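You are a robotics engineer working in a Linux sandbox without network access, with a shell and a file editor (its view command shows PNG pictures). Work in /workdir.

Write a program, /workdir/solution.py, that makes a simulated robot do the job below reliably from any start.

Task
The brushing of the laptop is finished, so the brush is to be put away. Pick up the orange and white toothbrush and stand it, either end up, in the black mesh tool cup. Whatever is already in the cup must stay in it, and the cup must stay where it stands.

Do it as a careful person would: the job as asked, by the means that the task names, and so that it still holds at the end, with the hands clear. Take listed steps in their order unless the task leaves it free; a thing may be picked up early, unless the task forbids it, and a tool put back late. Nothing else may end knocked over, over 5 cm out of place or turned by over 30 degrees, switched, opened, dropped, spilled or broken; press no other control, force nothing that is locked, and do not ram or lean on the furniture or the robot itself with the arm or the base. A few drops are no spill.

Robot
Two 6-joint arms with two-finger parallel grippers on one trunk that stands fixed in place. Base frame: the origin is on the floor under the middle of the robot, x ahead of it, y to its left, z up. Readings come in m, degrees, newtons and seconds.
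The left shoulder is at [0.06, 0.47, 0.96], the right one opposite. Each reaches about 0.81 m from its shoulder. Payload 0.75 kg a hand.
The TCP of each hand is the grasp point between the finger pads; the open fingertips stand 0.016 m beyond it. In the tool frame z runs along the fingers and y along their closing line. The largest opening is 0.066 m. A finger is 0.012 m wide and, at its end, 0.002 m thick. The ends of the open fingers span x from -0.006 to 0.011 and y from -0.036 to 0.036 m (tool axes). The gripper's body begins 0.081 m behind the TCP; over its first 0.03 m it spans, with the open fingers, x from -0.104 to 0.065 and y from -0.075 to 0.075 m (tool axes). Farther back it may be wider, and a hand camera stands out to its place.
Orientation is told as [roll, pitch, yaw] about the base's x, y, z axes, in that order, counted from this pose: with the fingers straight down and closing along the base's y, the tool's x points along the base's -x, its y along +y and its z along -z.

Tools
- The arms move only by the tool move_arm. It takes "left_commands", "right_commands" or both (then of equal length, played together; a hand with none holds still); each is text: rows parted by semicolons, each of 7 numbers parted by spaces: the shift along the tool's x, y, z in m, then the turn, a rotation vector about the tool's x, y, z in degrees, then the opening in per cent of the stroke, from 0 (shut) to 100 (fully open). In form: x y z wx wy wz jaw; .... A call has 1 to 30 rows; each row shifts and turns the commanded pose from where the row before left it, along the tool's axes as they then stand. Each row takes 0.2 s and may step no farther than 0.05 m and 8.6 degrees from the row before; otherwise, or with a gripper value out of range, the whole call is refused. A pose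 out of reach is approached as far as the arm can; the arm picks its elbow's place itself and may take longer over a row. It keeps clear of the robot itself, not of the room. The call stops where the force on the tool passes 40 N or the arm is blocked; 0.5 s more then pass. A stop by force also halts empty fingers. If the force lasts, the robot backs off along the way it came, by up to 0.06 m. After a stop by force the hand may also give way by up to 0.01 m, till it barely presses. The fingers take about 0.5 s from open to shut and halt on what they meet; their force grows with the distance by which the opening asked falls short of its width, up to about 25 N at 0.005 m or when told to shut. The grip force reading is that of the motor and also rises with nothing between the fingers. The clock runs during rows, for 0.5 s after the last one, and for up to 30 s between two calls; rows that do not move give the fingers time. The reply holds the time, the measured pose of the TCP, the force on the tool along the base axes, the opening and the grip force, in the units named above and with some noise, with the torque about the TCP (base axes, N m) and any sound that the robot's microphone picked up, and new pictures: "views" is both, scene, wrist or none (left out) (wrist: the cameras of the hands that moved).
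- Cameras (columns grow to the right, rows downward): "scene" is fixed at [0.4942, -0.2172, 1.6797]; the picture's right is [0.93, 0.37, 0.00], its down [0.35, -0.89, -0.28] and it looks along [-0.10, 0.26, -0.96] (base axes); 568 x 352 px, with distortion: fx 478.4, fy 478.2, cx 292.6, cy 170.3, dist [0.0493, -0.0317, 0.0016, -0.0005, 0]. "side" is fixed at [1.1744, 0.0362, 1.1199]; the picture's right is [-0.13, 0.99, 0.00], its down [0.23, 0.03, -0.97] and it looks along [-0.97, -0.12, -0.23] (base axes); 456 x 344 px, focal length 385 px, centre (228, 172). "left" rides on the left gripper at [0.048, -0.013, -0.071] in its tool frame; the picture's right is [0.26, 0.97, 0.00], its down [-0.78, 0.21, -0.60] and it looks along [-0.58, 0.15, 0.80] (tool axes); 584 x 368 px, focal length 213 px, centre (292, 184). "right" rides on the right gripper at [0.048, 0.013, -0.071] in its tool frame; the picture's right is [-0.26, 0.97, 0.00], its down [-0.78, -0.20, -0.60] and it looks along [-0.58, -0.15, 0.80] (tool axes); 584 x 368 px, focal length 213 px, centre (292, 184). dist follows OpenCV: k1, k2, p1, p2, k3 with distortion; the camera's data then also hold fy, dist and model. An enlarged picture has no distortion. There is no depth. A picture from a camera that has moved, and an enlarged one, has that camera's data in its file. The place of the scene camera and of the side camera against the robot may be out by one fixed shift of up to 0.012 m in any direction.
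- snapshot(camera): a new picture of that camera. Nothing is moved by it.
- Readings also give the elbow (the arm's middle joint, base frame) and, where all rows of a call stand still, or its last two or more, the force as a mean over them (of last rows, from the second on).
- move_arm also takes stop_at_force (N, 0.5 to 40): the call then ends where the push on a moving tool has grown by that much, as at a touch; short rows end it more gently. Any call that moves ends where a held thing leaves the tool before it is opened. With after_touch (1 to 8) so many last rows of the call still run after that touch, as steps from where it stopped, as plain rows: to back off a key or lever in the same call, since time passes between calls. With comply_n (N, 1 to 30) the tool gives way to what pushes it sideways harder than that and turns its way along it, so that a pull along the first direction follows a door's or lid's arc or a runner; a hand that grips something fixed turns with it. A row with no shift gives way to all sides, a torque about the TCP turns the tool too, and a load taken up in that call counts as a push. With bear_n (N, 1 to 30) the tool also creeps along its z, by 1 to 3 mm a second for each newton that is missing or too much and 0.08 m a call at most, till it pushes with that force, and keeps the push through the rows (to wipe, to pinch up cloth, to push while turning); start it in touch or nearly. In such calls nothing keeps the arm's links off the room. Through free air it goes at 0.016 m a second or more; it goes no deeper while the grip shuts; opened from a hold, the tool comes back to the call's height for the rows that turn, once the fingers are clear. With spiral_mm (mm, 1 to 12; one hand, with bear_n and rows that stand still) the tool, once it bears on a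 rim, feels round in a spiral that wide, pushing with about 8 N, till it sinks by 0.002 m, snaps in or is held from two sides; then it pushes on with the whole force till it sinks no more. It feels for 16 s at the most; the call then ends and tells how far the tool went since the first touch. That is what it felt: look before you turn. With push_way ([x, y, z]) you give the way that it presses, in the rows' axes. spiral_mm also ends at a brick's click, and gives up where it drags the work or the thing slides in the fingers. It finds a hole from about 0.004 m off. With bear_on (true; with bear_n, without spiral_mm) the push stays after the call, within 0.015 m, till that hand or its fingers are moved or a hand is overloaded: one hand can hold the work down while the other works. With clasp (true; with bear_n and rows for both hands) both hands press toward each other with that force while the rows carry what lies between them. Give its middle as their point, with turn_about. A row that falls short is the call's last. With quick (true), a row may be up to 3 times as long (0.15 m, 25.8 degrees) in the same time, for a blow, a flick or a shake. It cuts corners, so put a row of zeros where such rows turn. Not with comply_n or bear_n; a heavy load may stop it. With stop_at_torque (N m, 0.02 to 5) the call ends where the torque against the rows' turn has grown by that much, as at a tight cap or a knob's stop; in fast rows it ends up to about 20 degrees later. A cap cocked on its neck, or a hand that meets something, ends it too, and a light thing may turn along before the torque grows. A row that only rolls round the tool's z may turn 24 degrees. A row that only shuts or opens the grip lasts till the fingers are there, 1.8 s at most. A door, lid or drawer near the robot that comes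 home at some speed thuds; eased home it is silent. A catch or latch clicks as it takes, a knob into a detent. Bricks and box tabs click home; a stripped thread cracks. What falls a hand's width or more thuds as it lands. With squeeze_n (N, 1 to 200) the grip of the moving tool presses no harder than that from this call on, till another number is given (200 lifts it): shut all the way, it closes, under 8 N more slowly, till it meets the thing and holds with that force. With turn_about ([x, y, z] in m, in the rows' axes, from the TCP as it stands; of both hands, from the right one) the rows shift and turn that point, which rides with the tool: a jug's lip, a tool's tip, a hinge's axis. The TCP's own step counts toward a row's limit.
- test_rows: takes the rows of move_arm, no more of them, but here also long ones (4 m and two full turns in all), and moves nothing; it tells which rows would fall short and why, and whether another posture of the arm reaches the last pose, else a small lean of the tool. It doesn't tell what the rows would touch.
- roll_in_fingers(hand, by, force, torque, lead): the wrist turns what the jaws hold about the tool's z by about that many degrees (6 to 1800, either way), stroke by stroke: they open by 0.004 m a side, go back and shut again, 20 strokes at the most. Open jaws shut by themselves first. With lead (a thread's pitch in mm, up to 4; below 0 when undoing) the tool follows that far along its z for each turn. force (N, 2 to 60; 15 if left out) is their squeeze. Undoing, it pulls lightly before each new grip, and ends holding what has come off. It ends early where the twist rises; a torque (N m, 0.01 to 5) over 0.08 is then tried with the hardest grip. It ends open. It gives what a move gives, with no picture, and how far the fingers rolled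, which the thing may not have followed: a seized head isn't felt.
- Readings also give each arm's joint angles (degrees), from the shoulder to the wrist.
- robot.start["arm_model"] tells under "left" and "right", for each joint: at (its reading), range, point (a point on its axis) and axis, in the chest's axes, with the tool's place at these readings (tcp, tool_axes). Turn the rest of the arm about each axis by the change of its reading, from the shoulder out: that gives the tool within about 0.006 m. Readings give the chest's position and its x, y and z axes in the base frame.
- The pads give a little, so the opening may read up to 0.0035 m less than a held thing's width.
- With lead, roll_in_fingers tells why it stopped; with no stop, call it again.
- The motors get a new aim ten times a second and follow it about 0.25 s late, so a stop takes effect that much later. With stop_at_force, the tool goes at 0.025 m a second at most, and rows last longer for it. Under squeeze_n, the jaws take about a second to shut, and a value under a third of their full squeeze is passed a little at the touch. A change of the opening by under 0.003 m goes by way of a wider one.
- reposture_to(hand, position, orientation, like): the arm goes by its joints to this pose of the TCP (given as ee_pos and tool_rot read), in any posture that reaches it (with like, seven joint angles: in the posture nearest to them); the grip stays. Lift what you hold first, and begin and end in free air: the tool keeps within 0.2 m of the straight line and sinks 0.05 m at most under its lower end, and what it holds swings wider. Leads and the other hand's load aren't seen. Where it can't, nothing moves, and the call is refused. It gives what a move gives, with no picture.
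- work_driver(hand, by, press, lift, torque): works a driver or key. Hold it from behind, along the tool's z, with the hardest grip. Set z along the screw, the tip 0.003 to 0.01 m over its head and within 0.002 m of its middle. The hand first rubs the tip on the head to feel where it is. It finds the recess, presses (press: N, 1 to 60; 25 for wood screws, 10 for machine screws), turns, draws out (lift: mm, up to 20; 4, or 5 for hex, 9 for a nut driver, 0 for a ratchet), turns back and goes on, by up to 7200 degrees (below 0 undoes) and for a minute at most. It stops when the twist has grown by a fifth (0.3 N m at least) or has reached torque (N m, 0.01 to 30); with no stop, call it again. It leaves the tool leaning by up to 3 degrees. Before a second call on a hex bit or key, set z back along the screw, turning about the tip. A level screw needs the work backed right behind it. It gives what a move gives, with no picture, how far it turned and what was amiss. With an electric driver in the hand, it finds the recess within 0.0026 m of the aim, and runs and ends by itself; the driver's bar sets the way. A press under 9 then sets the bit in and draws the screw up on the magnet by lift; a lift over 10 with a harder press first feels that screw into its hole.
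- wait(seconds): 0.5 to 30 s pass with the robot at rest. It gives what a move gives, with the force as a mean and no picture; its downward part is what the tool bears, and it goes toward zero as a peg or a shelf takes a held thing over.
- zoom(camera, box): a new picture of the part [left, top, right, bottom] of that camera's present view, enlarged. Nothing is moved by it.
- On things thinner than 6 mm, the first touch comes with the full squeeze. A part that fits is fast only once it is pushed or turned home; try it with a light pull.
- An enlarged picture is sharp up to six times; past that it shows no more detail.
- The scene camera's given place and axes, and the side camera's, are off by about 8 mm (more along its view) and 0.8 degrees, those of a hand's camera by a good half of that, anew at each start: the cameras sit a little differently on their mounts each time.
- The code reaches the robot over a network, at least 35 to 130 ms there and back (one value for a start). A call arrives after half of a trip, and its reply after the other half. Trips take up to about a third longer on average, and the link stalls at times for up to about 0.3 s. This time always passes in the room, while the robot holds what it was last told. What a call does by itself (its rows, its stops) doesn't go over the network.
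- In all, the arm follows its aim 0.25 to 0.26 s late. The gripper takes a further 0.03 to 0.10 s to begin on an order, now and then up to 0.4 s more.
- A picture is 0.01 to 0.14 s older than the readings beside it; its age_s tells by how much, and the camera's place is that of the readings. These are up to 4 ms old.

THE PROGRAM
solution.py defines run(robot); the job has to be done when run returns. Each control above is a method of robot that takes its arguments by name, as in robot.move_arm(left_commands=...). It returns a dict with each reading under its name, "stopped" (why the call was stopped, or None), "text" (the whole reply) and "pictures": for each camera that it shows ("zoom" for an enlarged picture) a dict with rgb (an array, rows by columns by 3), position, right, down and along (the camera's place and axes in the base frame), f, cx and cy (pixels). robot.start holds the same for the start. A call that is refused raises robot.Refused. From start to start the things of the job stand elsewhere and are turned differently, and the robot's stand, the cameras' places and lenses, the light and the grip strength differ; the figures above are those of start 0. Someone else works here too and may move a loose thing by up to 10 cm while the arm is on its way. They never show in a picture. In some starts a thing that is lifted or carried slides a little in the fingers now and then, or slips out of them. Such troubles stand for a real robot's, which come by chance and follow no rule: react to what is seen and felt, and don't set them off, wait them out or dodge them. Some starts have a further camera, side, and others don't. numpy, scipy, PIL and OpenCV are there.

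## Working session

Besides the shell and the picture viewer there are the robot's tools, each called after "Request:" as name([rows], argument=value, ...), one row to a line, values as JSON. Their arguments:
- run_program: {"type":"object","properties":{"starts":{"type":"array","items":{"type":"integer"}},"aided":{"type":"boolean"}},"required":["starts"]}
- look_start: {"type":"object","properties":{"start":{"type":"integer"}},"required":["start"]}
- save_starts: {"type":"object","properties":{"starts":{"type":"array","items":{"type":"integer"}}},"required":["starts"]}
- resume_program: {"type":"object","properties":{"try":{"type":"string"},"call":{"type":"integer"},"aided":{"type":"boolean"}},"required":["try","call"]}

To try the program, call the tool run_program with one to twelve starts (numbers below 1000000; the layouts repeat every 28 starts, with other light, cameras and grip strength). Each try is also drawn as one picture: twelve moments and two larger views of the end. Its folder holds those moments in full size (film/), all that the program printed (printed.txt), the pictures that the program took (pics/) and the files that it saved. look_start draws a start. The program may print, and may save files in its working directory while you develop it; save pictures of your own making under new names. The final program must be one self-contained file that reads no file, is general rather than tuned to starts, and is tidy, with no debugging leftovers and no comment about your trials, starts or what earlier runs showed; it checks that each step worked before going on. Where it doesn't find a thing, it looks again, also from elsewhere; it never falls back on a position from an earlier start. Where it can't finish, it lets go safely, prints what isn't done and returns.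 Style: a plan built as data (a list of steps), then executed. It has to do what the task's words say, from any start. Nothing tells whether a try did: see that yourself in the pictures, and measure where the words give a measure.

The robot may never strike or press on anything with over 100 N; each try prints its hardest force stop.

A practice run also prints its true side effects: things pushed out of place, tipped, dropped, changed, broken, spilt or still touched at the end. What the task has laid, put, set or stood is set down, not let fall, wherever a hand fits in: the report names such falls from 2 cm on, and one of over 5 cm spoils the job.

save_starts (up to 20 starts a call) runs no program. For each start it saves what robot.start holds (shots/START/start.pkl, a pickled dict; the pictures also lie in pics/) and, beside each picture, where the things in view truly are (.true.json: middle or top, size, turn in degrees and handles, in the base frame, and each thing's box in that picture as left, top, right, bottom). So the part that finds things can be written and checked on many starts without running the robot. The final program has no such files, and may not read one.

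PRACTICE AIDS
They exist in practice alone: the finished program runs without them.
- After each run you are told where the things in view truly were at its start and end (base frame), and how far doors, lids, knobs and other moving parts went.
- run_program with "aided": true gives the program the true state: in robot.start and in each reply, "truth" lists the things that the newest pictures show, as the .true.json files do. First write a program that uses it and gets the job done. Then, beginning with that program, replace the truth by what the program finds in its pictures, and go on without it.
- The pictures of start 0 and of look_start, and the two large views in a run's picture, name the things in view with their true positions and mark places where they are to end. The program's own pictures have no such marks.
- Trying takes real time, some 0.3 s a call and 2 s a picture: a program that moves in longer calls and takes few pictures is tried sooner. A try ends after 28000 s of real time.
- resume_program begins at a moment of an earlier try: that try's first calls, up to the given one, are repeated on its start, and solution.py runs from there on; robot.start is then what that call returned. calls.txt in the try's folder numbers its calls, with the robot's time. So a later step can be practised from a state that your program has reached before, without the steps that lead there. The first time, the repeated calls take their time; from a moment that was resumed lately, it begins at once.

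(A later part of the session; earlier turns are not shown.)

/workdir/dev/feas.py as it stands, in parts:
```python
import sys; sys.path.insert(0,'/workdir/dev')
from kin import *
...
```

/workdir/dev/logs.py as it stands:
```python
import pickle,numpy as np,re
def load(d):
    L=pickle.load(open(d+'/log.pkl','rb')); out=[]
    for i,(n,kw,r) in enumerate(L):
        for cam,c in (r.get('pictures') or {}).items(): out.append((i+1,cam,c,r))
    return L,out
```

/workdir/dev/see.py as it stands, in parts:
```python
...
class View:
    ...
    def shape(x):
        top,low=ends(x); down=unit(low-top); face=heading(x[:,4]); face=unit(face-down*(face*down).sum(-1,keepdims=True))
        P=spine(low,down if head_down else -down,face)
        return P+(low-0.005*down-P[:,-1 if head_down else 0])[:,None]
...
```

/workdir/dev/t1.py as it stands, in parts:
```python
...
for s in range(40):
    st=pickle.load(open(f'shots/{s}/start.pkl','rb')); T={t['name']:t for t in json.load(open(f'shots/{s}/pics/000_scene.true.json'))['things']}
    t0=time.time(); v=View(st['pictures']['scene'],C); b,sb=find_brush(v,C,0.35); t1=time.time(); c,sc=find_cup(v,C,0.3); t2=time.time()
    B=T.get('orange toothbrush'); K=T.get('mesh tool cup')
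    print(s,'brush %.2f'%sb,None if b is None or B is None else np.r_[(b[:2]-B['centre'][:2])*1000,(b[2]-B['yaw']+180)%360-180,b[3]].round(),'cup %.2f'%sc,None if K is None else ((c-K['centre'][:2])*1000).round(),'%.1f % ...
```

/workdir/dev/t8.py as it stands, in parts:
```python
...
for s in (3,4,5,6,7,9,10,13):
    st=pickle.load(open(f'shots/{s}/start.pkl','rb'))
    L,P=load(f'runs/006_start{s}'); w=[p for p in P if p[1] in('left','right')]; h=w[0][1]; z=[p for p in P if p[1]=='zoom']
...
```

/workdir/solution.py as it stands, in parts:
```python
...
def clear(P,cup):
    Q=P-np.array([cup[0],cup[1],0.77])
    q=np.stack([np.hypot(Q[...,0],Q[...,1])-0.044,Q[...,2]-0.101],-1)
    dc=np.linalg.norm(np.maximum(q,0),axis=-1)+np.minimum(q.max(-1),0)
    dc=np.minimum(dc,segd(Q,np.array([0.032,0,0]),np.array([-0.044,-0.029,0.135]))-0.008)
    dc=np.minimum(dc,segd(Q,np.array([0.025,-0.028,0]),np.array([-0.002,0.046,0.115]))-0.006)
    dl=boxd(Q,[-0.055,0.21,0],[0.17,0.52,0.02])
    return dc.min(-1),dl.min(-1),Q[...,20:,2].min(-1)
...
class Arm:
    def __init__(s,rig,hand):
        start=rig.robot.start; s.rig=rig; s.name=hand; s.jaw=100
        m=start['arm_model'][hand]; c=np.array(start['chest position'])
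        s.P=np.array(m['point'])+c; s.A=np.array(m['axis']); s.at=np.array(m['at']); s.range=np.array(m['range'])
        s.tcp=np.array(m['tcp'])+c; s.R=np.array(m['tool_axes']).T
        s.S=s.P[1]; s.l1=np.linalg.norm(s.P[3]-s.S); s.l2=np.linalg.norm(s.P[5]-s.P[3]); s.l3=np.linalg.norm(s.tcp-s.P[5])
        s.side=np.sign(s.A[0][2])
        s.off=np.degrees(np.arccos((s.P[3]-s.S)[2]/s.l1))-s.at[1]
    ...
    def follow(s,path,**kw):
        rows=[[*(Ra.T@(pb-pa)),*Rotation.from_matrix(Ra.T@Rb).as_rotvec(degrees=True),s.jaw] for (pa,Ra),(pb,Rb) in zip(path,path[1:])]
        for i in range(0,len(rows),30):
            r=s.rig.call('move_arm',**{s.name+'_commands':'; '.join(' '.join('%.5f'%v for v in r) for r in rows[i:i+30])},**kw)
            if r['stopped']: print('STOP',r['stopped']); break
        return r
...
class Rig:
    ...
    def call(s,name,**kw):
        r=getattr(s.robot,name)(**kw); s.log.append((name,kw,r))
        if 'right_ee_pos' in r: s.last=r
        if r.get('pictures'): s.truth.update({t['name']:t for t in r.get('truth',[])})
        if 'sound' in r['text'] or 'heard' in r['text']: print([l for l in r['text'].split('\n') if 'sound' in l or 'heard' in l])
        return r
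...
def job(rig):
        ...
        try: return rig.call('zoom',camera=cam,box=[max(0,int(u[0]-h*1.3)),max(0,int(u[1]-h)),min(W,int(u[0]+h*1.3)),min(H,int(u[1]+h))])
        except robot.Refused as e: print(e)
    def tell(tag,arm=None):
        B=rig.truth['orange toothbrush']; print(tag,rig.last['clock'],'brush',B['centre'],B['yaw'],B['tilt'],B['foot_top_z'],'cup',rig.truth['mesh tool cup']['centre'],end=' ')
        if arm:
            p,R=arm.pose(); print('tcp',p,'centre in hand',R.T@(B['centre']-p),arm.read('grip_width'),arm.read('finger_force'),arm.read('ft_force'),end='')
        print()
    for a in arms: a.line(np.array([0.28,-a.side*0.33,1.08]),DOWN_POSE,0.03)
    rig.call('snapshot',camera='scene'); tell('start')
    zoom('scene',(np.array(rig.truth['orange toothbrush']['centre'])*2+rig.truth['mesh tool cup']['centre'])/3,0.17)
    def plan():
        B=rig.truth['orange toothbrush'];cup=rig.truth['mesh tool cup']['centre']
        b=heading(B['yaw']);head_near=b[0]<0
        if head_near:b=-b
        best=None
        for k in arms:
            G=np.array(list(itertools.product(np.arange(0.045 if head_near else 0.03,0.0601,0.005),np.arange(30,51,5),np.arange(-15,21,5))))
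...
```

View /tmp/a.png

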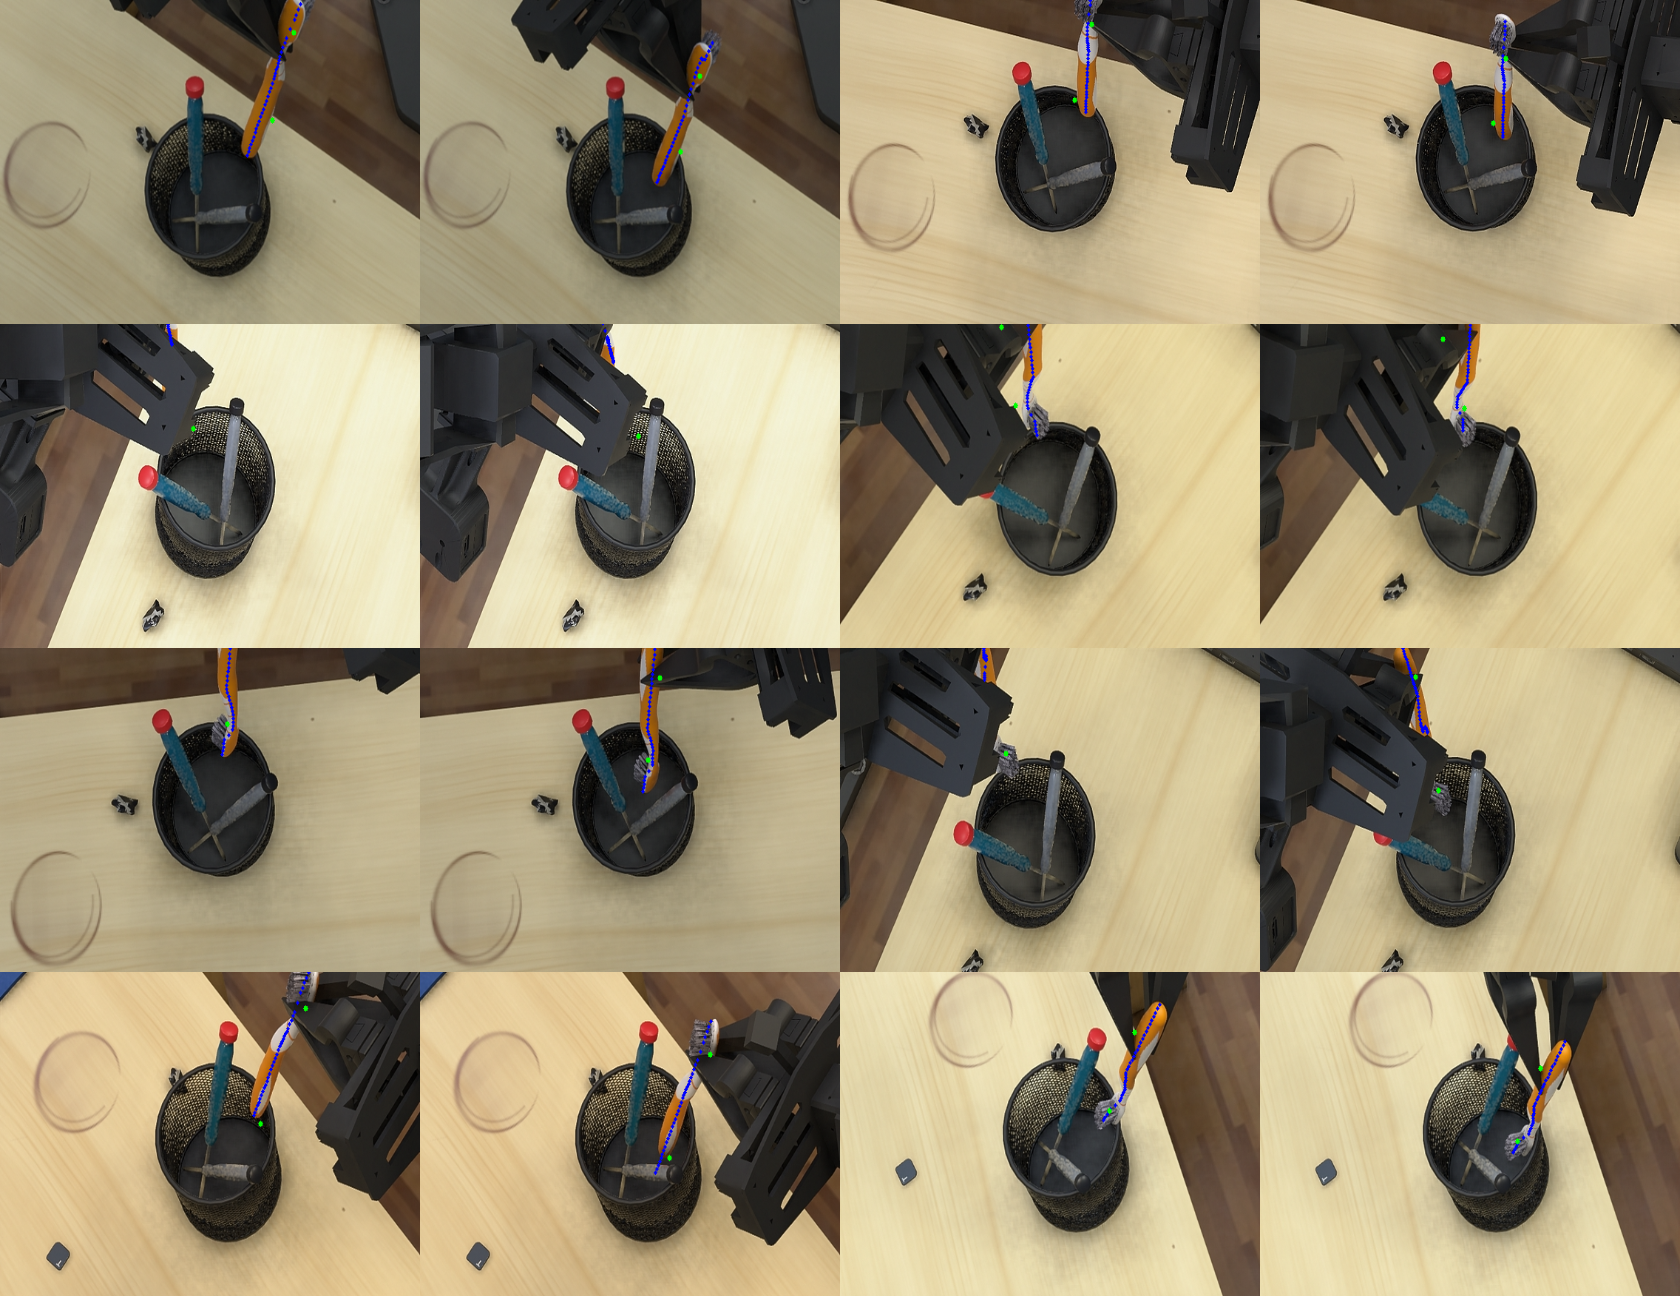

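```bash
cd /workdir; python3 - <<'E'
import sys; sys.path.insert(0,'dev')
from logs import *
np.set_printoptions(precision=4,suppress=True,linewidth=200)
for s in (5,9,4,3,10,7):
    L,P=load(f'runs/006_start{s}'); w=[p for p in P if p[1] in('left','right')]; h=w[0][1]
    for i in range(w[2][0]-2,w[2][0]+3):
        n,kw,r=L[i]
        if h+'_ee_pos' in r: print(s,i+1,r[h+'_ee_pos'],r[h+'_ft_force'],r[h+'_grip_width'],r[h+'_finger_force'],r['stopped'])
    if s==5: print(L[w[3][0]-1][2]['text'])
    print('last width',[l[2][h+'_grip_width'] for l in L if h+'_ee_pos' in l[2]][-4])
E
```

```text
5 10 [0.4844, -0.0281, 0.8096] [-9.8, -14.5, 5.6] 0.036 0.0 None
5 11 [0.4843, -0.0273, 0.7869] [-12.8, -16.1, 10.7] 0.0364 1.6 None
5 12 [0.4855, -0.0277, 0.7868] [0.6, -2.5, -0.2] 0.0103 0.1 stopped in row 1 (right hand): the force on the tool passed its limit at 40 N (the readings are from after the stop); the commanded pose is now the measured one
5 13 [0.4832, -0.0307, 0.8282] [5.0, 8.2, -8.4] 0.007 24.6 None
5 14 [0.4444, -0.0293, 0.9859] [1.4, 0.9, -8.8] 0.007 24.7 None
clock: 18.5
left_ee_pos: [0.2798, 0.3288, 1.0787]
left_tool_rot: [-0.1, 0.4, 0.2]
left_ft_force: [-0.4, 1.1, -0.9]
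left_mean force: [4.94, -3.83, 0.85]
left_torque: [-0.21, -0.17, -0.03]
left_grip_width: 0.0661
left_finger_force: 0.0
left_joint angles: [32.5, -18.2, 0.0, 105.3, 0.4, 93.2, 32.6]
left_elbow: [0.0255, 0.4881, 1.2622]
right_ee_pos: [0.4855, -0.0277, 0.7868]
right_tool_rot: [-0.2, -45.8, -0.5]
right_ft_force: [0.6, -2.5, -0.2]
right_mean force: [-13.37, -18.19, 11.41]
right_torque: [0.32, 0.1, 0.23]
right_grip_width: 0.0103
right_finger_force: 0.1
right_joint angles: [57.6, 53.3, 0.0, 70.1, -58.4, 45.8, 96.9]
right_elbow: [0.2073, -0.2386, 1.0914]
right joints allow a turn about the tool's z of: [70.0, -270.0]
chest position: [-0.0001, -0.0, 0.9598]
chest axes: [[1.0, 0.0, 0.0], [0.0, 1.0, 0.0], [0.0, 0.0, 1.0]]
stops so far: 1, the hardest at 40 N
stopped in row 1 (right hand): the force on the tool passed its limit at 40 N (the readings are from after the stop); the commanded pose is now the measured one
last width 0.0065
9 10 [0.5076, -0.0225, 0.8068] [-11.3, -15.9, 5.1] 0.0359 0.0 None
9 11 [0.5081, -0.0202, 0.7859] [-13.2, -16.1, 10.8] 0.0364 0.1 None
9 12 [0.5081, -0.0187, 0.7863] [1.2, 0.5, -0.6] 0.0262 0.1 stopped in row 1 (right hand): the force on the tool passed its limit at 40 N (the readings are from after the stop); the commanded pose is now the measured one
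9 13 [0.5055, -0.0228, 0.8257] [0.6, 1.4, -8.8] 0.0102 22.5 None
9 14 [0.4675, -0.0217, 0.9864] [0.4, -0.1, -7.2] 0.0102 22.9 None
last width 0.0102
4 9 [0.5209, 0.0401, 0.814] [-5.3, 5.1, 4.0] 0.0361 0.1 None
4 10 [0.5224, 0.0393, 0.7881] [-4.6, 3.5, 7.8] 0.0357 0.0 None
4 11 [0.522, 0.0389, 0.7866] [-12.2, 13.1, 6.4] 0.0054 32.6 None
4 12 [0.5177, 0.0456, 0.8113] [-3.6, 3.2, -8.0] 0.0054 32.7 None
4 13 [0.4823, 0.0451, 0.9897] [-1.7, 2.9, -9.8] 0.0054 33.1 None
last width 0.0053
3 9 [0.5026, 0.0118, 0.8092] [-11.8, -17.1, 6.3] 0.0358 0.1 None
3 10 [0.503, 0.0144, 0.7859] [-12.1, -16.2, 10.0] 0.0359 0.1 None
3 11 [0.5021, 0.016, 0.7854] [-9.8, -12.3, 7.1] 0.0054 30.1 None
3 12 [0.5008, 0.0117, 0.8173] [8.5, 11.7, -7.6] 0.0054 29.7 None
3 13 [0.464, 0.0015, 0.9836] [0.1, -1.4, -9.0] 0.0054 29.4 None
last width 0.0054
10 9 [0.5367, 0.0889, 0.8103] [-9.3, 11.0, 4.3] 0.0356 0.1 None
10 10 [0.5371, 0.0878, 0.7952] [-14.4, 12.4, 11.0] 0.0363 1.3 None
10 11 [0.5388, 0.0886, 0.7945] [-9.9, 8.6, 10.3] 0.0067 33.2 None
10 12 [0.5353, 0.0918, 0.825] [5.1, -3.4, -9.3] 0.0067 32.7 None
10 13 [0.5003, 0.0911, 0.9932] [0.4, 2.0, -9.1] 0.0067 32.2 None
last width 0.0066
7 9 [0.5009, -0.0065, 0.8112] [-4.0, 5.3, 5.5] 0.0361 0.1 None
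7 10 [0.501, -0.0066, 0.788] [-10.3, 15.5, 8.9] 0.0354 0.0 None
7 11 [0.5004, -0.0082, 0.7875] [-3.7, 4.2, 7.6] 0.0107 30.9 None
7 12 [0.4974, -0.0043, 0.8176] [7.3, -13.1, -9.0] 0.0107 31.1 None
7 13 [0.463, 0.0031, 0.9854] [1.7, 0.1, -8.0] 0.0107 30.8 None
last width 0.0107
```

```bash
cd /workdir; cp solution.py dev/proto_aided.py; cat > dev/main.py <<'E'
"""Stand the orange and white toothbrush in the black mesh tool cup.

The brush is pinched near one end with the fingers slanting along it, turned long end
down, aimed at a free part of the cup with the scene camera and lowered until it rests.
The steps are listed in PLAN at the end of the file. Lengths are in m, angles in degrees.
"""
from collections import namedtuple

import cv2
import numpy as np
from scipy.spatial.transform import Rotation

UP = np.array([0.0, 0.0, 1.0])
FINGERS_DOWN = np.diag([-1.0, 1.0, -1.0])

# The work place.
TABLE = 0.77
WORK_AREA, WORK_RADIUS = np.array([0.6, 0.0, TABLE]), 0.36
CLUTTER_HEIGHT = 0.025
CUP_RADIUS, CUP_HEIGHT = 0.044, 0.101
STICK_RADIUS = 0.007

# The brush, as stations along it from the handle's end to the head.
BRUSH_LENGTH, HANDLE_LENGTH, BRUSH_REST = 0.19, 0.105, 0.007
STATIONS = np.arange(0.005, 0.186, 0.005)
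BEND = np.interp(STATIONS, [0.1, 0.12, 0.135, 0.157, 0.163], [0, -0.0045, -0.0075, -0.008, -0.001])
HALF_WIDTH = np.interp(STATIONS, [0, 0.015, 0.1, 0.13, 0.157, 0.163],
                       [0.004, 0.006, 0.006, 0.0035, 0.003, 0.007])

# The gripper, in its tool frame.
STROKE = 0.066
PINCH = np.array([0.004, 0.0, 0.009])
FINGER_OUTLINE = np.array([[0.0098, 0.0115, 0], [0.0073, 0, 0.016], [-0.0023, 0, 0.016], [-0.0052, 0, 0]])
LONGEST_REACH = 0.598

# How the job is done.
GRIP_FROM_END = 0.045
LOOKS_AT_BRUSH = (0.13, 0.07, 0.04)     # distances back along the fingers
HOVER = CUP_HEIGHT + 0.06               # height of the brush's tip on arrival
LOOKS_AT_TIP = (CUP_HEIGHT + 0.03, CUP_HEIGHT - 0.015)
ENTRY_OFFSET, LEAN = 0.013, 13.0
CREEP_STEP = 0.003
MOST_SETBACKS = 8

Pose = namedtuple('Pose', 'p R')
Grip = namedtuple('Grip', 'arm station head_down slant roll jaw')
Step = namedtuple('Step', 'name action retry')


class Setback(Exception):
    """A step's check failed."""


# ---------------------------------------------------------------- geometry

def norm(v):
    return np.linalg.norm(v, axis=-1)


def unit(v):
    return v / np.maximum(norm(v), 1e-9)[..., None]


def dot(a, b):
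    return (a * b).sum(-1)


def heading(angle):
    a = np.radians(angle)
    return np.stack([np.cos(a), np.sin(a), 0 * a], -1)


def level(xy):
    return np.concatenate([xy[..., :2], 0 * xy[..., :1]], -1)


def turn(axis, angle):
    return Rotation.from_rotvec(axis * np.asarray(angle)[..., None], degrees=True).as_matrix()


def angle_between(Ra, Rb):
    return np.degrees(np.arccos(np.clip(((Ra * Rb).sum((-1, -2)) - 1) / 2, -1, 1)))


def frame(z, toward):
    """Axes with the given z, and x as near to `toward` as can be."""
    y = unit(np.cross(z, toward))
    return np.stack([np.cross(y, z), y, z], -1)


def placed(pose, points):
    """Tool points in the base frame, for one pose or many."""
    return pose.p[..., None, :] + points @ np.swapaxes(pose.R, -1, -2)


def segment_distance(points, a, b):
    t = np.clip(dot(points - a, b - a) / dot(b - a, b - a), 0, 1)
    return norm(points - a - t[..., None] * (b - a))


def prism_distance(outside, above):
    """Signed distance to an upright prism, from those to its side and its top."""
    return np.hypot(np.maximum(outside, 0), np.maximum(above, 0)) + np.minimum(np.maximum(outside, above), 0)


def ramp(value, zero, one):
    return np.clip((value - zero) / (one - zero), 0, 1)


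def span(half, step):
    return np.arange(-round(half / step), round(half / step) + 1) * step


def grid(*axes):
    return np.stack(np.meshgrid(*axes, indexing='ij'), -1).reshape(-1, len(axes)).astype(float)


def search(score, seeds, steps):
    """The best of the seeds, refined in shrinking steps, and its score."""
    values = np.concatenate([score(part) for part in np.array_split(seeds, len(seeds) // 4000 + 1)])
    best = seeds[values.argmax()]
    for shrink in (0.5, 0.5, 0.25, 0.25):
        near = best + shrink * grid(*[(-step, 0, step) for step in steps])
        values = score(near)
        best = near[values.argmax()]
    return best, values.max()


def spine(middle, axis, face):
    """The brush's centre line; its axis points to the head, its bristles along `face`."""
    along = (STATIONS - BRUSH_LENGTH / 2)[:, None] * axis[..., None, :]
    return middle[..., None, :] + along + BEND[:, None] * face[..., None, :]


def lying(brush):
    """Centre line of a brush on the table, given as x, y, yaw and roll."""
    axis, roll = heading(brush[..., 2]), np.radians(brush[..., 3:])
    face = np.cross(UP, axis) * np.cos(roll) - UP * np.abs(np.sin(roll))
    return spine(level(brush) + (TABLE + BRUSH_REST) * UP, axis, face)


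def upright(tip, top, facing, head_down):
    """Centre line of a brush whose lower end is at `tip` and that passes through `top`."""
    axis = unit(top - tip)
    middle = tip + axis * BRUSH_LENGTH / 2
    return spine(middle, -axis if head_down else axis, frame(axis, heading(facing))[..., 0])


def hand_points(jaw, side):
    """Points on the surface of a gripper and its camera; the first four are the fingertips."""
    gap, both = STROKE * jaw / 200, (-1, 1)
    fingers = [(x, s * (gap + thickness), z)
               for z, back, front, thickness in ((0.016, -0.003, 0.008, 0.002), (0, -0.006, 0.011, 0.012),
                                                 (-0.015, -0.014, 0.018, 0.019), (-0.03, -0.022, 0.026, 0.026),
                                                 (-0.05, -0.031, 0.033, 0.031))
               for s in both for x in (back, front)]
    body = [(s * (0.032 - 0.15 * abs(y)), y, z)
            for y in np.linspace(-0.077, 0.077, 9) for s in (-1, 0, 1) for z in (-0.07, -0.097)]
    camera = [(x, side * y, z) for x, z in ((0.06, -0.075), (0.047, -0.063)) for y in (0.003, 0.023)]
    motor = [(x, y, z) for x, z in ((-0.065, -0.08), (-0.1, -0.079), (-0.118, -0.1), (-0.075, -0.128))
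             for y in (-0.028, 0, 0.028)]
    wrist = [(0.03 * a, 0.03 * b, z) for z in (-0.13, -0.17, -0.21) for a in both for b in both]
    return np.array(fingers + body + camera + motor + wrist)


# ---------------------------------------------------------------- seeing

class View:
    """A picture with its camera, and maps (0 to 1) of its colours against the table's wood."""

    def __init__(self, picture, spot, shift=0.0):
        self.picture = picture
        self.eye = np.array(picture['position'], float) + shift
        self.axes = np.array([picture['right'], picture['down'], picture['along']], float)
        rgb = cv2.GaussianBlur(picture['rgb'].astype(np.float32), (0, 0), 0.7) + 8
        around = self.sample(rgb, level(spot) + grid(span(0.12, 0.004), span(0.12, 0.004), [TABLE]))
        around = around[around[:, 0] > 0] if around.any() else rgb.reshape(-1, 3)
        wood = np.median(around[around[:, 0] >= np.percentile(around[:, 0], 60)], axis=0)
        r, g, b = np.moveaxis(rgb / wood, -1, 0)
        warm, lit = (r - b) / (r + b), ramp(r, 0.35, 0.55)
        grey = ramp(warm, -0.03, -0.08)
        self.light = np.log(r + g)
        self.dark = ramp(g, 0.75, 0.3)
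        self.table = ramp(g, 0.55, 0.7) * (1 - grey) * ramp(warm, 0.25, 0.15)
        self.orange = ramp(warm, 0.27, 0.42) * lit * ramp(g / r, 0.4, 0.5)
        self.pale = grey * ramp(rgb[..., 2] / wood[0], 0.33, 0.48)
        self.vivid = np.maximum(ramp(g / r, 0.5, 0.4) * lit, ramp(g / r, 1.4, 1.8))

    def pixels(self, points):
        camera = self.picture
        d = (points - self.eye) @ self.axes.T
        depth = np.maximum(d[..., 2], 1e-3)
        x, y = d[..., 0] / depth, d[..., 1] / depth
        if 'dist' in camera:
            k1, k2, p1, p2, k3 = camera['dist']
            r2 = np.minimum(x * x + y * y, 1)
            gain = 1 + r2 * (k1 + r2 * (k2 + r2 * k3))
            x, y = (x * gain + 2 * p1 * x * y + p2 * (r2 + 2 * x * x),
                    y * gain + 2 * p2 * x * y + p1 * (r2 + 2 * y * y))
        return np.stack([camera['cx'] + camera['f'] * x, camera['cy'] + camera.get('fy', camera['f']) * y], -1)

    def scale(self, points):
        """Pixels to the metre at these points."""
        return self.picture['f'] / np.maximum((points - self.eye) @ self.axes[2], 1e-3)

    @staticmethod
    def at(image, pixels):
        flat = pixels.astype(np.float32).reshape(-1, 2)
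        rows = np.pad(flat, ((0, -len(flat) % 1024), (0, 0))).reshape(-1, 1024, 2)
        values = cv2.remap(image.astype(np.float32), rows, None, cv2.INTER_LINEAR)
        return values.reshape(-1, *image.shape[2:])[:len(flat)].reshape(pixels.shape[:-1] + image.shape[2:])

    def sample(self, image, points):
        return self.at(image, self.pixels(points))

    def paint(self, image, a, b, width, value):
        ends = [tuple(self.pixels(p).astype(int).tolist()) for p in (a, b)]
        cv2.line(image, *ends, value, int(np.clip(width * self.scale(b), 1, 500)))

    def ignore(self, sticks):
        for foot, top in sticks:
            self.paint(self.pale, foot, top, 0.016, 0)
        return self


def brush_match(view, lines, weight=np.ones(len(STATIONS))):
    """How well each centre line has the brush's colours on it, and none beside or beyond it."""
    u, scale = view.pixels(lines), view.scale(lines)[..., None]
    along = unit(u[:, -1] - u[:, 0])[:, None]
    across, width = along[..., ::-1] * [1, -1] * scale, HALF_WIDTH[:, None]
    colours = np.dstack([view.orange, view.pale])
    wanted, unwanted = np.where(STATIONS[:, None] < HANDLE_LENGTH, [1, 0.6], [0.7, 1]), np.array([1, 0.8])
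    inside = sum(view.at(colours, u + across * width * k) for k in (-0.6, 0, 0.6)) / 3
    beside = sum(view.at(colours, u + across * (width + 0.003) * k) for k in (-1, 1)) / 2
    match = (dot(inside, wanted) - beside @ unwanted) @ weight
    for end, way in ((0, -1), (-1, 1)):
        beyond = u[:, [end]] + way * along * scale[:, [end]] * np.array([[0.007], [0.009], [0.012]])
        match -= (view.at(colours, beyond) @ unwanted).sum(-1) * weight[end]
    return match / weight.sum()


def brush_cover(view, lines):
    """Like brush_match, but for foreshortened brushes: it grows with the length that matches."""
    u = view.pixels(lines[:, [0, -1]])
    length = norm(u[:, 1] - u[:, 0]) / view.scale(lines[:, 0])
    return (brush_match(view, lines) - 0.25) * (length + 0.005) * 10


def find_lying_brush(view, centre, radius):
    """The brush on the table as (x, y, yaw, roll), and its match."""
    side = span(radius, 0.002)
    spots = level(centre) + grid(side, side, [TABLE + BRUSH_REST])
    mask = (view.sample(view.orange, spots) > 0.3).reshape(len(side), -1).astype(np.uint8)
    _, labels, stats, _ = cv2.connectedComponentsWithStats(cv2.dilate(mask, np.ones((3, 3))))
    found = [(None, 0.0)]
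    for label in 1 + np.argsort(-stats[1:, cv2.CC_STAT_AREA])[:6]:
        blob = spots[labels.ravel() == label, :2]
        if len(blob) < 60:
            break
        way = np.linalg.svd(blob - blob.mean(0), full_matrices=False)[2][0]
        along, across, yaw, flip, roll = grid(span(0.07, 0.005), span(0.003, 0.003), span(4, 4),
                                              [0, 180], [0, 90, 180]).T
        yaw += np.degrees(np.arctan2(way[1], way[0]))
        shift = along[:, None] * heading(yaw) + across[:, None] * heading(yaw + 90)
        seeds = np.c_[blob.mean(0) + shift[:, :2], yaw + flip, roll]
        found.append(search(lambda x: brush_match(view, lying(x)), seeds, [0.003, 0.003, 2, 60]))
    return max(found, key=lambda f: f[1])


def track_lying_brush(view, brush, pivot, radius):
    """Find a known brush again from a hand, which may be pitched a little about `pivot`."""
    along, across = heading(brush[2]), heading(brush[2] + 90)

    def moved(x):
        shift = x[..., :1] * along + x[..., 1:2] * across
        return brush + np.concatenate([shift[..., :2], x[..., 2:3], 0 * x[..., :1]], -1)

    def score(x):
        lines = pivot + (lying(moved(x)) - pivot) @ turn(across, x[:, 3])
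        return brush_match(view, lines, distance.min() / distance) - 0.0004 * x[:, 3] ** 2

    distance = norm(lying(brush) - view.eye)
    best, match = search(score, grid(span(radius, 0.005), span(radius, 0.003), span(9, 3), span(4, 4)),
                         [0.005, 0.002, 2, 3])
    return moved(best), match


def find_held_brush(view, pinch, tip, head_down):
    """Where the pinch and the lower tip of a hanging brush are seen, and the match."""
    def ends(x):
        top = pinch + level(x[..., 2:4])
        return top + unit(tip + level(x) - top) * norm(tip - pinch), top

    def lines(x):
        return upright(*ends(x), x[:, 4], head_down)

    seeds = grid(span(0.055, 0.005), span(0.055, 0.005), span(0.015, 0.005), span(0.015, 0.005), [0, 90, 180, 270])
    best, _ = search(lambda x: brush_cover(view, lines(x)) - 300 * dot(x[:, 2:4], x[:, 2:4]),
                     seeds, [0.004, 0.004, 0.004, 0.004, 60])
    seen_tip, seen_pinch = ends(best)
    return seen_pinch, seen_tip, brush_match(view, lines(best[None]))[0]


def match_standing_brush(view, cup):
    """How well the picture shows a brush that stands on the cup's floor and leans in its mouth."""
    seeds = grid(span(0.036, 0.009), span(0.036, 0.009), np.arange(0, 360, 5), [0.026, 0.037], [0, 90, 180, 270])
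    found = []
    for head_down in (False, True):
        def lines(x):
            foot = level(x) * np.minimum(1, 0.038 / (norm(x[:, :2]) + 1e-9))[:, None]
            mouth = heading(x[:, 2]) * np.minimum(x[:, 3:4], 0.04) + CUP_HEIGHT * UP
            return upright(cup + foot, cup + mouth, x[:, 4], head_down)
        best, _ = search(lambda x: brush_cover(view, lines(x)), seeds, [0.006, 0.006, 4, 0.006, 60])
        line = lines(best[None])
        found.append(brush_match(view, line)[0] * (view.sample(view.orange, line).mean() > 0.05))
    return max(found)


def find_cup(view, centre, radius):
    """The middle of the cup's foot, from its dark rim and base against the table, and the match."""
    ring = heading(np.arange(0.0, 360, 10))

    def score(xy):
        circles = level(xy)[:, None, None] + (TABLE + np.array([0.003, CUP_HEIGHT - 0.002]))[:, None, None] * UP
        inner = view.sample(view.dark, circles + (CUP_RADIUS - 0.002) * ring)
        return 2 * (inner * view.sample(view.table, circles + (CUP_RADIUS + 0.003) * ring)).mean((1, 2))

    xy, match = search(score, centre[:2] + grid(span(radius, 0.003), span(radius, 0.003)), [0.002, 0.002])
    return level(xy) + TABLE * UP, match


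def find_contents(view, cup):
    """The tools that lean in the cup, each as its foot and its top."""
    shown = np.maximum(view.pale, view.vivid)
    at_rim, across = grid(np.arange(0, 360, 4), np.arange(120, 241, 6)).T
    feet = cup + 0.035 * heading(at_rim + across)
    rises = cup + 0.037 * heading(at_rim) + CUP_HEIGHT * UP - feet
    handles = feet[:, None] + np.linspace(0.55, 1.05, 12)[:, None] * rises[:, None]
    sticks = []
    for _ in range(4):
        match = view.sample(cv2.GaussianBlur(shown, (0, 0), 0.003 * view.scale(cup)), handles).mean(-1)
        if match.max() < 0.25:
            break
        foot, rise = feet[match.argmax()], rises[match.argmax()]
        lengths = np.arange(1, 1.35, 0.02)
        length = lengths[view.sample(shown, foot + lengths[:, None] * rise) > 0.3].max(initial=1)
        sticks.append((foot, foot + (length + 0.07) * rise))
        view.paint(shown, *sticks[-1], 0.022, 0)
    return sticks


def find_mount_error(view, pose, opening):
    """How far a hand camera sits from its given place (tool axes), told by the fingertips."""
    outline = FINGER_OUTLINE + [0, opening / 2, 0]

    def score(shift):
        total = -300 * dot(shift, shift)
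        for side in (-1, 1):
            u = view.pixels(placed(pose, outline * [1, side, 1] - shift[:, None]))
            edges = np.diff(u, axis=1)[:, :, None]
            on = u[:, :-1, None] + edges * np.linspace(0.05, 0.95, 8)[:, None]
            out = unit(edges)[..., ::-1] * [-1.5, 1.5] * side
            contrast = view.at(view.light, on + out) - view.at(view.light, on - out)
            total = total + np.clip(contrast, -0.3, 1).mean((1, 2)) / 2
        return total

    return search(score, grid(*[span(0.012, 0.0012)] * 3), [0.001] * 3)


class Room:
    """What stands on the table, as the scene camera shows it."""
    CELL = 0.003

    def __init__(self):
        self.cup, self.sticks = None, []
        self.shift = np.zeros(3)        # from where the arm reads a place to where this camera sees it
        self.free = np.ones((2, 2), np.float32)

    def map_clutter(self, view, brush):
        """Distance from each place to the nearest thing on the table but the brush and the cup."""
        side = span(WORK_RADIUS, self.CELL)
        spots = (WORK_AREA + grid(side, side, [0])).reshape(len(side), len(side), 3)
        wood = view.table.copy()
        view.paint(wood, *lying(brush)[[0, -1]], 0.03, 1)
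        view.paint(wood, self.cup, self.cup + CUP_HEIGHT * UP, 2 * CUP_RADIUS + 0.014, 1)
        for foot, top in self.sticks:
            view.paint(wood, foot, top, 0.03, 1)
        bare = cv2.morphologyEx((view.sample(view.table, spots) > 0.5).astype(np.uint8), cv2.MORPH_OPEN,
                                np.ones((5, 5)))
        if bare.any():
            top = cv2.erode(cv2.fillConvexPoly(0 * bare, cv2.convexHull(cv2.findNonZero(bare)), 1), np.ones((3, 3)))
            clutter = cv2.morphologyEx(top * (view.sample(wood, spots) < 0.2), cv2.MORPH_OPEN, np.ones((3, 3)))
            self.free = self.CELL * (cv2.distanceTransform(1 - clutter, cv2.DIST_L2, 5)
                                     - cv2.distanceTransform(clutter, cv2.DIST_L2, 5))

    def gap_to_contents(self, points):
        gaps = [segment_distance(points + self.shift, *stick) - STICK_RADIUS for stick in self.sticks]
        return np.min(gaps + [np.ones(points.shape[:-1])], axis=0)

    def gap_to_wall(self, points):
        """Room between points and the cup's thin wall, from inside or outside."""
        d = points + self.shift - self.cup
        return prism_distance(np.abs(norm(d[..., :2]) - CUP_RADIUS), d[..., 2] - CUP_HEIGHT)

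    def gap(self, points):
        """Room between points and anything that stands on the table."""
        seen = points + self.shift
        cells = np.rint((seen - WORK_AREA + WORK_RADIUS)[..., :2] / self.CELL).astype(int)
        cells = np.clip(cells, 0, len(self.free) - 1)
        gap = prism_distance(self.free[cells[..., 0], cells[..., 1]], seen[..., 2] - TABLE - CLUTTER_HEIGHT)
        if self.cup is None:
            return gap
        to_cup = prism_distance(norm((seen - self.cup)[..., :2]) - CUP_RADIUS, seen[..., 2] - TABLE - CUP_HEIGHT)
        return np.minimum.reduce([gap, to_cup, self.gap_to_contents(points)])

    def in_cup(self, way, height):
        """A point over the cup's floor, where the arm reads it."""
        return self.cup - self.shift + way + height * UP

    def free_way(self):
        """The level direction in which a brush has the most room to go down and to lean."""
        ways = heading(np.arange(0.0, 360, 5))[:, None]
        heights = np.linspace(0, 0.14, 15)[:, None]
        gaps = [self.gap_to_contents(self.in_cup(ways * out, heights))
                for out in (ENTRY_OFFSET + 0.005, heights * 0.35)]
        room = np.minimum(np.concatenate(gaps, -1), 0.03)
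        return ways[np.argmax(room.min(-1) + room.mean(-1) - 1e-4 * ways[:, 0, 0]), 0]


# ---------------------------------------------------------------- moving

class Arm:
    """One arm's kinematics and motions. Rows are reckoned from the measured pose."""

    def __init__(self, job, name):
        start = job.robot.start
        model, chest = start['arm_model'][name], np.array(start['chest position'])
        self.job, self.name, self.jaw = job, name, 100
        self.points, self.axes, self.at = np.array(model['point']) + chest, np.array(model['axis']), model['at']
        self.home = Pose(np.array(model['tcp']) + chest, np.array(model['tool_axes']).T)
        self.shoulder, elbow, wrist = self.points[[1, 3, 5]]
        self.upper, self.fore, self.hand = norm(elbow - self.shoulder), norm(wrist - elbow), norm(self.home.p - wrist)
        self.side = np.sign(self.axes[0][2])
        self.raised = np.degrees(np.arccos((elbow - self.shoulder)[2] / self.upper)) - self.at[1]
        self.mount_error, self.mount_match = np.zeros(3), 0.3

    def reading(self, key):
        return self.job.readings[f'{self.name}_{key}']

    def pose(self):
        turned = Rotation.from_euler('xyz', self.reading('tool_rot'), degrees=True).as_matrix()
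        return Pose(np.array(self.reading('ee_pos')), turned @ FINGERS_DOWN)

    def pinching(self):
        return self.jaw == 0 and 0.0012 < self.reading('grip_width') < 0.022

    def forward(self, joints):
        p, R = self.home
        for i in (6, 5, 4, 3, 1, 0):
            T = turn(self.axes[i], joints[:, i] - self.at[i])
            p, R = self.points[i] + (T @ (p - self.points[i])[..., None])[..., 0], T @ R
        return Pose(p, R)

    def inverse(self, pose):
        """Joint angles with the elbow up; a wrist out of reach is drawn in."""
        y, z = pose.R[..., 1], pose.R[..., 2]
        wrist = pose.p - self.hand * z - self.shoulder
        azimuth = np.degrees(np.arctan2(wrist[..., 1], wrist[..., 0]))
        slope, d = np.arccos(wrist[..., 2] / norm(wrist)), np.minimum(norm(wrist), LONGEST_REACH)
        upper = slope - np.arccos(np.clip((self.upper ** 2 + d * d - self.fore ** 2) / (2 * self.upper * d), -1, 1))
        fore = slope + np.arccos(np.clip((self.fore ** 2 + d * d - self.upper ** 2) / (2 * self.fore * d), -1, 1))
        forearm = heading(azimuth) * np.sin(fore)[..., None] + UP * np.cos(fore)[..., None]
        hinge, bend = heading(azimuth + 90), unit(np.cross(forearm, z))
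        twist = np.arctan2(dot(z, hinge), dot(z, np.cross(hinge, forearm)))
        pitch = np.arccos(np.clip(dot(forearm, z), -1, 1))
        roll = np.arctan2(dot(np.cross(bend, y), z), dot(bend, y))
        lift = np.degrees(upper) - self.raised
        return np.stack([self.side * azimuth, lift, 0 * lift, np.degrees(fore) - lift, self.side * np.degrees(twist),
                         np.degrees(pitch), self.side * np.degrees(roll)], -1)

    def ease(self, pose):
        """How far a pose is inside the arm's limits, as a length."""
        q = self.inverse(pose)
        reach = norm(pose.p - self.hand * pose.R[..., 2] - self.shoulder)
        spare = np.minimum.reduce([69 - q[..., 1], q[..., 5] - 10, 168 - abs(q[..., 4]), 165 - abs(q[..., 6])])
        return np.minimum(LONGEST_REACH + 0.003 - reach, 0.003 * spare)

    def links(self, pose):
        """Points along the forearm and the upper arm."""
        q = self.inverse(pose)
        slope = np.radians(q[..., 1:2] + self.raised)
        elbow = self.shoulder + self.upper * (heading(self.side * q[..., 0]) * np.sin(slope) + UP * np.cos(slope))
        t = np.linspace(0, 1, 8)[:, None]
        return np.concatenate([elbow[..., None, :] + t * (end - elbow)[..., None, :]
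                               for end in (pose.p - self.hand * pose.R[..., 2], self.shoulder)], -2)

    def arc(self, start, end):
        """Poses from start to end with the joints turning evenly, a row apart."""
        a, b = self.inverse(start), self.inverse(end)
        p, R = self.forward(np.linspace(a, b, 21))
        rows = 20 * max(norm(np.diff(p, axis=0)).max() / 0.025, angle_between(R[:-1], R[1:]).max() / 7)
        return self.forward(np.linspace(a, b, int(rows) + 2))

    def follow(self, path, jaws=None, **options):
        """Move along a path that begins at the measured pose; return the last reply."""
        p, R = path
        shifts = (np.diff(p, axis=0)[:, None] @ R[:-1])[:, 0]
        turns = Rotation.from_matrix(np.swapaxes(R[:-1], 1, 2) @ R[1:]).as_rotvec(degrees=True)
        table = np.c_[shifts, turns, np.full(len(shifts), self.jaw) if jaws is None else jaws]
        rows = [' '.join(f'{value:.5f}' for value in row) for row in table]
        held = self.pinching()
        for first in range(0, len(rows), 30):
            reply = self.job.call('move_arm', **{f'{self.name}_commands': '; '.join(rows[first:first + 30])}, **options)
            if held and not self.pinching():
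                raise Setback('the brush has left the fingers')
            if reply['stopped'] and jaws is None:
                raise Setback(reply['stopped'])
        return reply

    def line(self, goal, step=0.015, **options):
        p, R = self.pose()
        change = Rotation.from_matrix(R.T @ goal.R).as_rotvec(degrees=True)
        t = np.linspace(0, 1, int(max(norm(goal.p - p) / step, norm(change) / 5)) + 2)
        return self.follow(Pose(p + t[:, None] * (goal.p - p), R @ turn(change, t)), **options)

    def shift(self, by, step=0.015):
        p, R = self.pose()
        self.line(Pose(p + by, R), step)

    def settle(self, point, goal, tolerance):
        """Bring a point of the tool over its goal, against the joints' friction."""
        for _ in range(3):
            miss = level(goal - placed(self.pose(), point[None])[0])
            if norm(miss) < tolerance:
                break
            self.shift(miss)

    def set_jaw(self, jaw):
        """Open or shut the fingers gently, with the tool at rest."""
        jaws = np.r_[np.linspace(self.jaw, jaw, 4)[1:], jaw]
        self.jaw = jaw
        for _ in range(3):
            p, R = self.pose()
            if not self.follow(Pose(np.array([p] * 5), np.array([R] * 5)), jaws)['stopped']:
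                return
            jaws[:] = jaw
        raise Setback('the fingers were stopped')

    def creep(self, point, goal, beyond):
        """Lower a point of the tool till it stops sinking; return its height over the goal there."""
        stalls, here = 0, placed(self.pose(), point[None])[0]
        while stalls < 2:
            if here[2] < goal[2] - beyond:
                raise Setback('nothing was touched on the way down')
            self.shift(0.4 * level(goal - here) * (stalls == 0) - CREEP_STEP * UP)
            before, here = here, placed(self.pose(), point[None])[0]
            stalls = stalls + 1 if before[2] - here[2] < 0.4 * CREEP_STEP else 0
        return here[2] - goal[2]

    def calibrate(self, picture):
        error, match = find_mount_error(View(picture, WORK_AREA), self.pose(), self.reading('grip_width'))
        if match > self.mount_match:
            self.mount_error, self.mount_match = error, match

    def look(self, spot):
        picture = self.job.call('snapshot', camera=self.name)['pictures'][self.name]
        if self.mount_match < 0.55:
            self.calibrate(picture)
        return View(picture, spot, self.pose().R @ self.mount_error)


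# ---------------------------------------------------------------- the job

class Job:
    """What is known so far, and the actions of the plan's steps."""

    def __init__(self, robot):
        self.robot, self.readings = robot, robot.start
        self.scene = View(robot.start['pictures']['scene'], WORK_AREA)
        self.arms = [Arm(self, name) for name in ('left', 'right')]
        for arm in self.arms:
            arm.calibrate(robot.start['pictures'][arm.name])
        self.room = Room()
        self.brush = self.brush_in_scene = None     # as the arm reads it, and as the scene camera does
        self.grip = self.picked_at = None
        self.tip = self.posture = self.way = None   # the held brush's tip (tool frame), its turn and lean
        self.done = False

    def call(self, tool, **arguments):
        reply = getattr(self.robot, tool)(**arguments)
        if 'left_ee_pos' in reply:
            self.readings = reply
        return reply

    def holding(self):
        return self.grip is not None and self.grip.arm.pinching()

    # Looking.

    def overview(self):
        return View(self.call('snapshot', camera='scene')['pictures']['scene'], WORK_AREA)

    def close_up(self, spot, radius):
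        size = np.array(self.scene.picture['rgb'].shape[1::-1])
        half = np.minimum(radius * self.scene.scale(spot), size / 2 - 1)
        middle = np.clip(self.scene.pixels(spot), half, size - half)
        box = [int(edge) for edge in (*(middle - half), *(middle + half))]
        return View(self.call('zoom', camera='scene', box=box)['pictures']['zoom'], spot)

    def other_views(self):
        """Views of the table from each hand in turn, then from the scene camera again."""
        for arm in self.arms:
            outward = heading(30 * arm.side)
            R = turn(np.cross(outward, UP), 25) @ turn(UP, 30 * arm.side) @ FINGERS_DOWN
            self.travel(arm, Pose(np.array([0.43, -0.14 * arm.side, 1.02]), R))
            view = arm.look(WORK_AREA)
            self.park(arm, 0.42)
            yield view
        yield self.overview()

    def spot_cup(self, view):
        cup, match = find_cup(view, WORK_AREA, WORK_RADIUS)
        if match > 0.3:
            view = self.close_up(cup + 0.07 * UP, 0.11)
            cup, match = find_cup(view, cup, 0.045)
        if match > 0.5:
            self.room.cup, self.room.sticks = cup, find_contents(view, cup)
        return match > 0.5

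    def spot_brush(self, view):
        brush, match = find_lying_brush(view, WORK_AREA, WORK_RADIUS)
        if match < 0.1:
            return False
        middle = level(brush) + TABLE * UP
        seen, seen_match = find_lying_brush(self.close_up(middle, 0.15), middle, 0.15)
        self.brush_in_scene = seen if seen_match > 0.35 else None
        self.brush = brush if self.brush_in_scene is None else seen - np.r_[self.room.shift, 0]
        return max(match, seen_match) > 0.35

    def brush_stands(self):
        spot = self.room.cup + 0.07 * UP
        view = self.close_up(spot, 0.16).ignore(self.room.sticks)
        return match_standing_brush(view, self.room.cup) > max(0.25, find_lying_brush(view, spot, 0.2)[1])

    def check_cup(self, view):
        """Raise if the cup is seen elsewhere; tell whether it is seen in its place."""
        cup, match = find_cup(view, self.room.cup, 0.12)
        if match > 0.4 and norm(cup - self.room.cup) > 0.008:
            raise Setback('the cup has been moved')
        return match > 0.4

    # Going from place to place.

    def travel(self, arm, goal):
        """Swing to a pose, rising at the start and the end as far as keeps the hand and brush clear."""
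        body = hand_points(arm.jaw, arm.side)
        if arm.pinching():
            body = np.r_[body, np.linspace(PINCH - 0.05 * unit(self.tip - PINCH), self.tip, 12)]
        start, routes = arm.pose(), []
        for early, late in grid([0, 0.05, 0.1, 0.15, 0.2, 0.25], [0, 0.05, 0.1]):
            stops = [start] + [Pose(p + rise * UP, R) for (p, R), rise in ((start, early), (goal, late)) if rise]
            arcs = [arm.arc(a, b) for a, b in zip(stops, stops[1:] + [goal])]
            path = Pose(*[np.concatenate([arcs[0][k][:1]] + [arc[k][1:] for arc in arcs]) for k in (0, 1)])
            points = placed(path, body)
            gaps = np.minimum(self.room.gap(points), points[..., 2] - TABLE).min(-1)
            routes.append(((np.maximum(0.04 - gaps, 0) ** 2).sum() + 0.002 * (early + late), path))
        arm.follow(min(routes, key=lambda route: route[0])[1])

    def park(self, arm, out=0.33):
        goal = Pose(np.array([0.28, -out * arm.side, 1.08]), FINGERS_DOWN)
        p, R = arm.pose()
        if p[2] < TABLE + 0.2:
            arm.shift(-0.09 * R[:, 2] + 0.025 * UP, 0.01)
        if norm(p - goal.p) > 0.04:
            self.travel(arm, goal)

    def pull_out(self):
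        """Raise a hanging brush straight up, out of the cup and over its contents."""
        tip = placed(self.grip.arm.pose(), self.tip[None])[0]
        if norm(level(tip - self.room.in_cup(0, 0))) < 0.08 and 0 < TABLE + HOVER - tip[2] and self.posture is not None:
            self.grip.arm.shift((TABLE + HOVER + 0.02 - tip[2]) * UP, 0.01)

    def lay_back(self):
        arm, (p, R) = self.grip.arm, self.picked_at
        self.pull_out()
        self.travel(arm, Pose(p + 0.07 * UP, R))
        arm.line(Pose(p + 0.02 * UP, R), 0.008)
        arm.creep(np.zeros(3), p, 0.02)
        arm.set_jaw(self.grip.jaw)

    # Choosing poses.

    def grip_poses(self, station, head_down, slant, roll, jaw):
        """Poses that pinch the lying brush at a station, with the lower fingertip on the table."""
        line = lying(self.brush)
        along = unit(level(line[station + 2] - line[station - 2]) + level(line[-1] - line[0]) * 0.1)
        along = along if head_down else -along
        down = turn(along, roll) @ -UP
        slant = np.radians(slant)[..., None]
        R = frame(along * np.sin(slant) + down * np.cos(slant), down)
        p = line[station] - R @ PINCH
        lowest = placed(Pose(p, R), hand_points(jaw, 1)[:4])[..., 2].min(-1)
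        return Pose(p + (TABLE - lowest)[..., None] * UP, R)

    def choose_grip(self):
        slant, roll = grid(np.arange(30, 56, 5), span(40, 5)).T
        options = []
        for arm in self.arms:
            for head_down in (True, False):
                for from_end in (0.03, 0.04, 0.045, 0.055, 0.065)[not head_down:]:
                    at = from_end if head_down else BRUSH_LENGTH - from_end
                    station = int(np.abs(STATIONS - at).argmin())
                    for jaw in (55, 40):
                        p, R = self.grip_poses(station, head_down, slant, roll, jaw)
                        stages = [Pose(p - back * R[..., 2], R) for back in (0, 0.02) + LOOKS_AT_BRUSH]
                        points = [placed(stage, hand_points(jaw, arm.side)) for stage in stages]
                        margin = np.min([arm.ease(stage) for stage in stages]
                                        + [self.room.gap(part).min(-1) for part in points]
                                        + [points[0][:, 16:, 2].min(-1) - TABLE], axis=0)
                        merit = (np.minimum(margin, 0.015) + 0.1 * np.minimum(margin, 0.03) + 0.0003 * jaw
                                 - 0.00025 * abs(roll) - 0.0001 * abs(slant - 45) - 0.15 * abs(from_end - GRIP_FROM_END))
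                        best = np.argmax(merit - (margin < 0))
                        options.append((margin[best] > -0.002, merit[best],
                                        Grip(arm, station, head_down, slant[best], roll[best], jaw)))
        possible, _, self.grip = max(options, key=lambda option: option[:2])
        if not possible:
            raise Setback('no hand can get at the brush')

    def hanging(self, axes, spins):
        """Turns of the tool that hang the brush along these upward axes, spun about them."""
        in_tool = frame(unit(PINCH - self.tip), np.array([0.0, 0.0, 1.0]))
        return frame(axes, heading(spins)) @ in_tool.T

    def tip_at(self, place, R):
        return Pose(place - R @ self.tip, R)

    def margin(self, pose):
        """The least of the room that the hand, the hanging brush and the joints have at a pose."""
        arm = self.grip.arm
        shaft = placed(pose, np.linspace(self.tip, PINCH, 15))
        return np.minimum.reduce([arm.ease(pose), self.room.gap(placed(pose, hand_points(15, arm.side))).min(-1),
                                  self.room.gap_to_wall(shaft).min(-1), self.room.gap_to_contents(shaft).min(-1)])

    def sight(self, pose):
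        """How clear of the hand and arm the scene camera's view of the brush's lower half is."""
        arm, eye = self.grip.arm, self.scene.eye - self.room.shift
        hand, links = placed(pose, hand_points(15, arm.side)), arm.links(pose)
        gaps = []
        for part in (self.tip, 0.7 * self.tip + 0.3 * PINCH):
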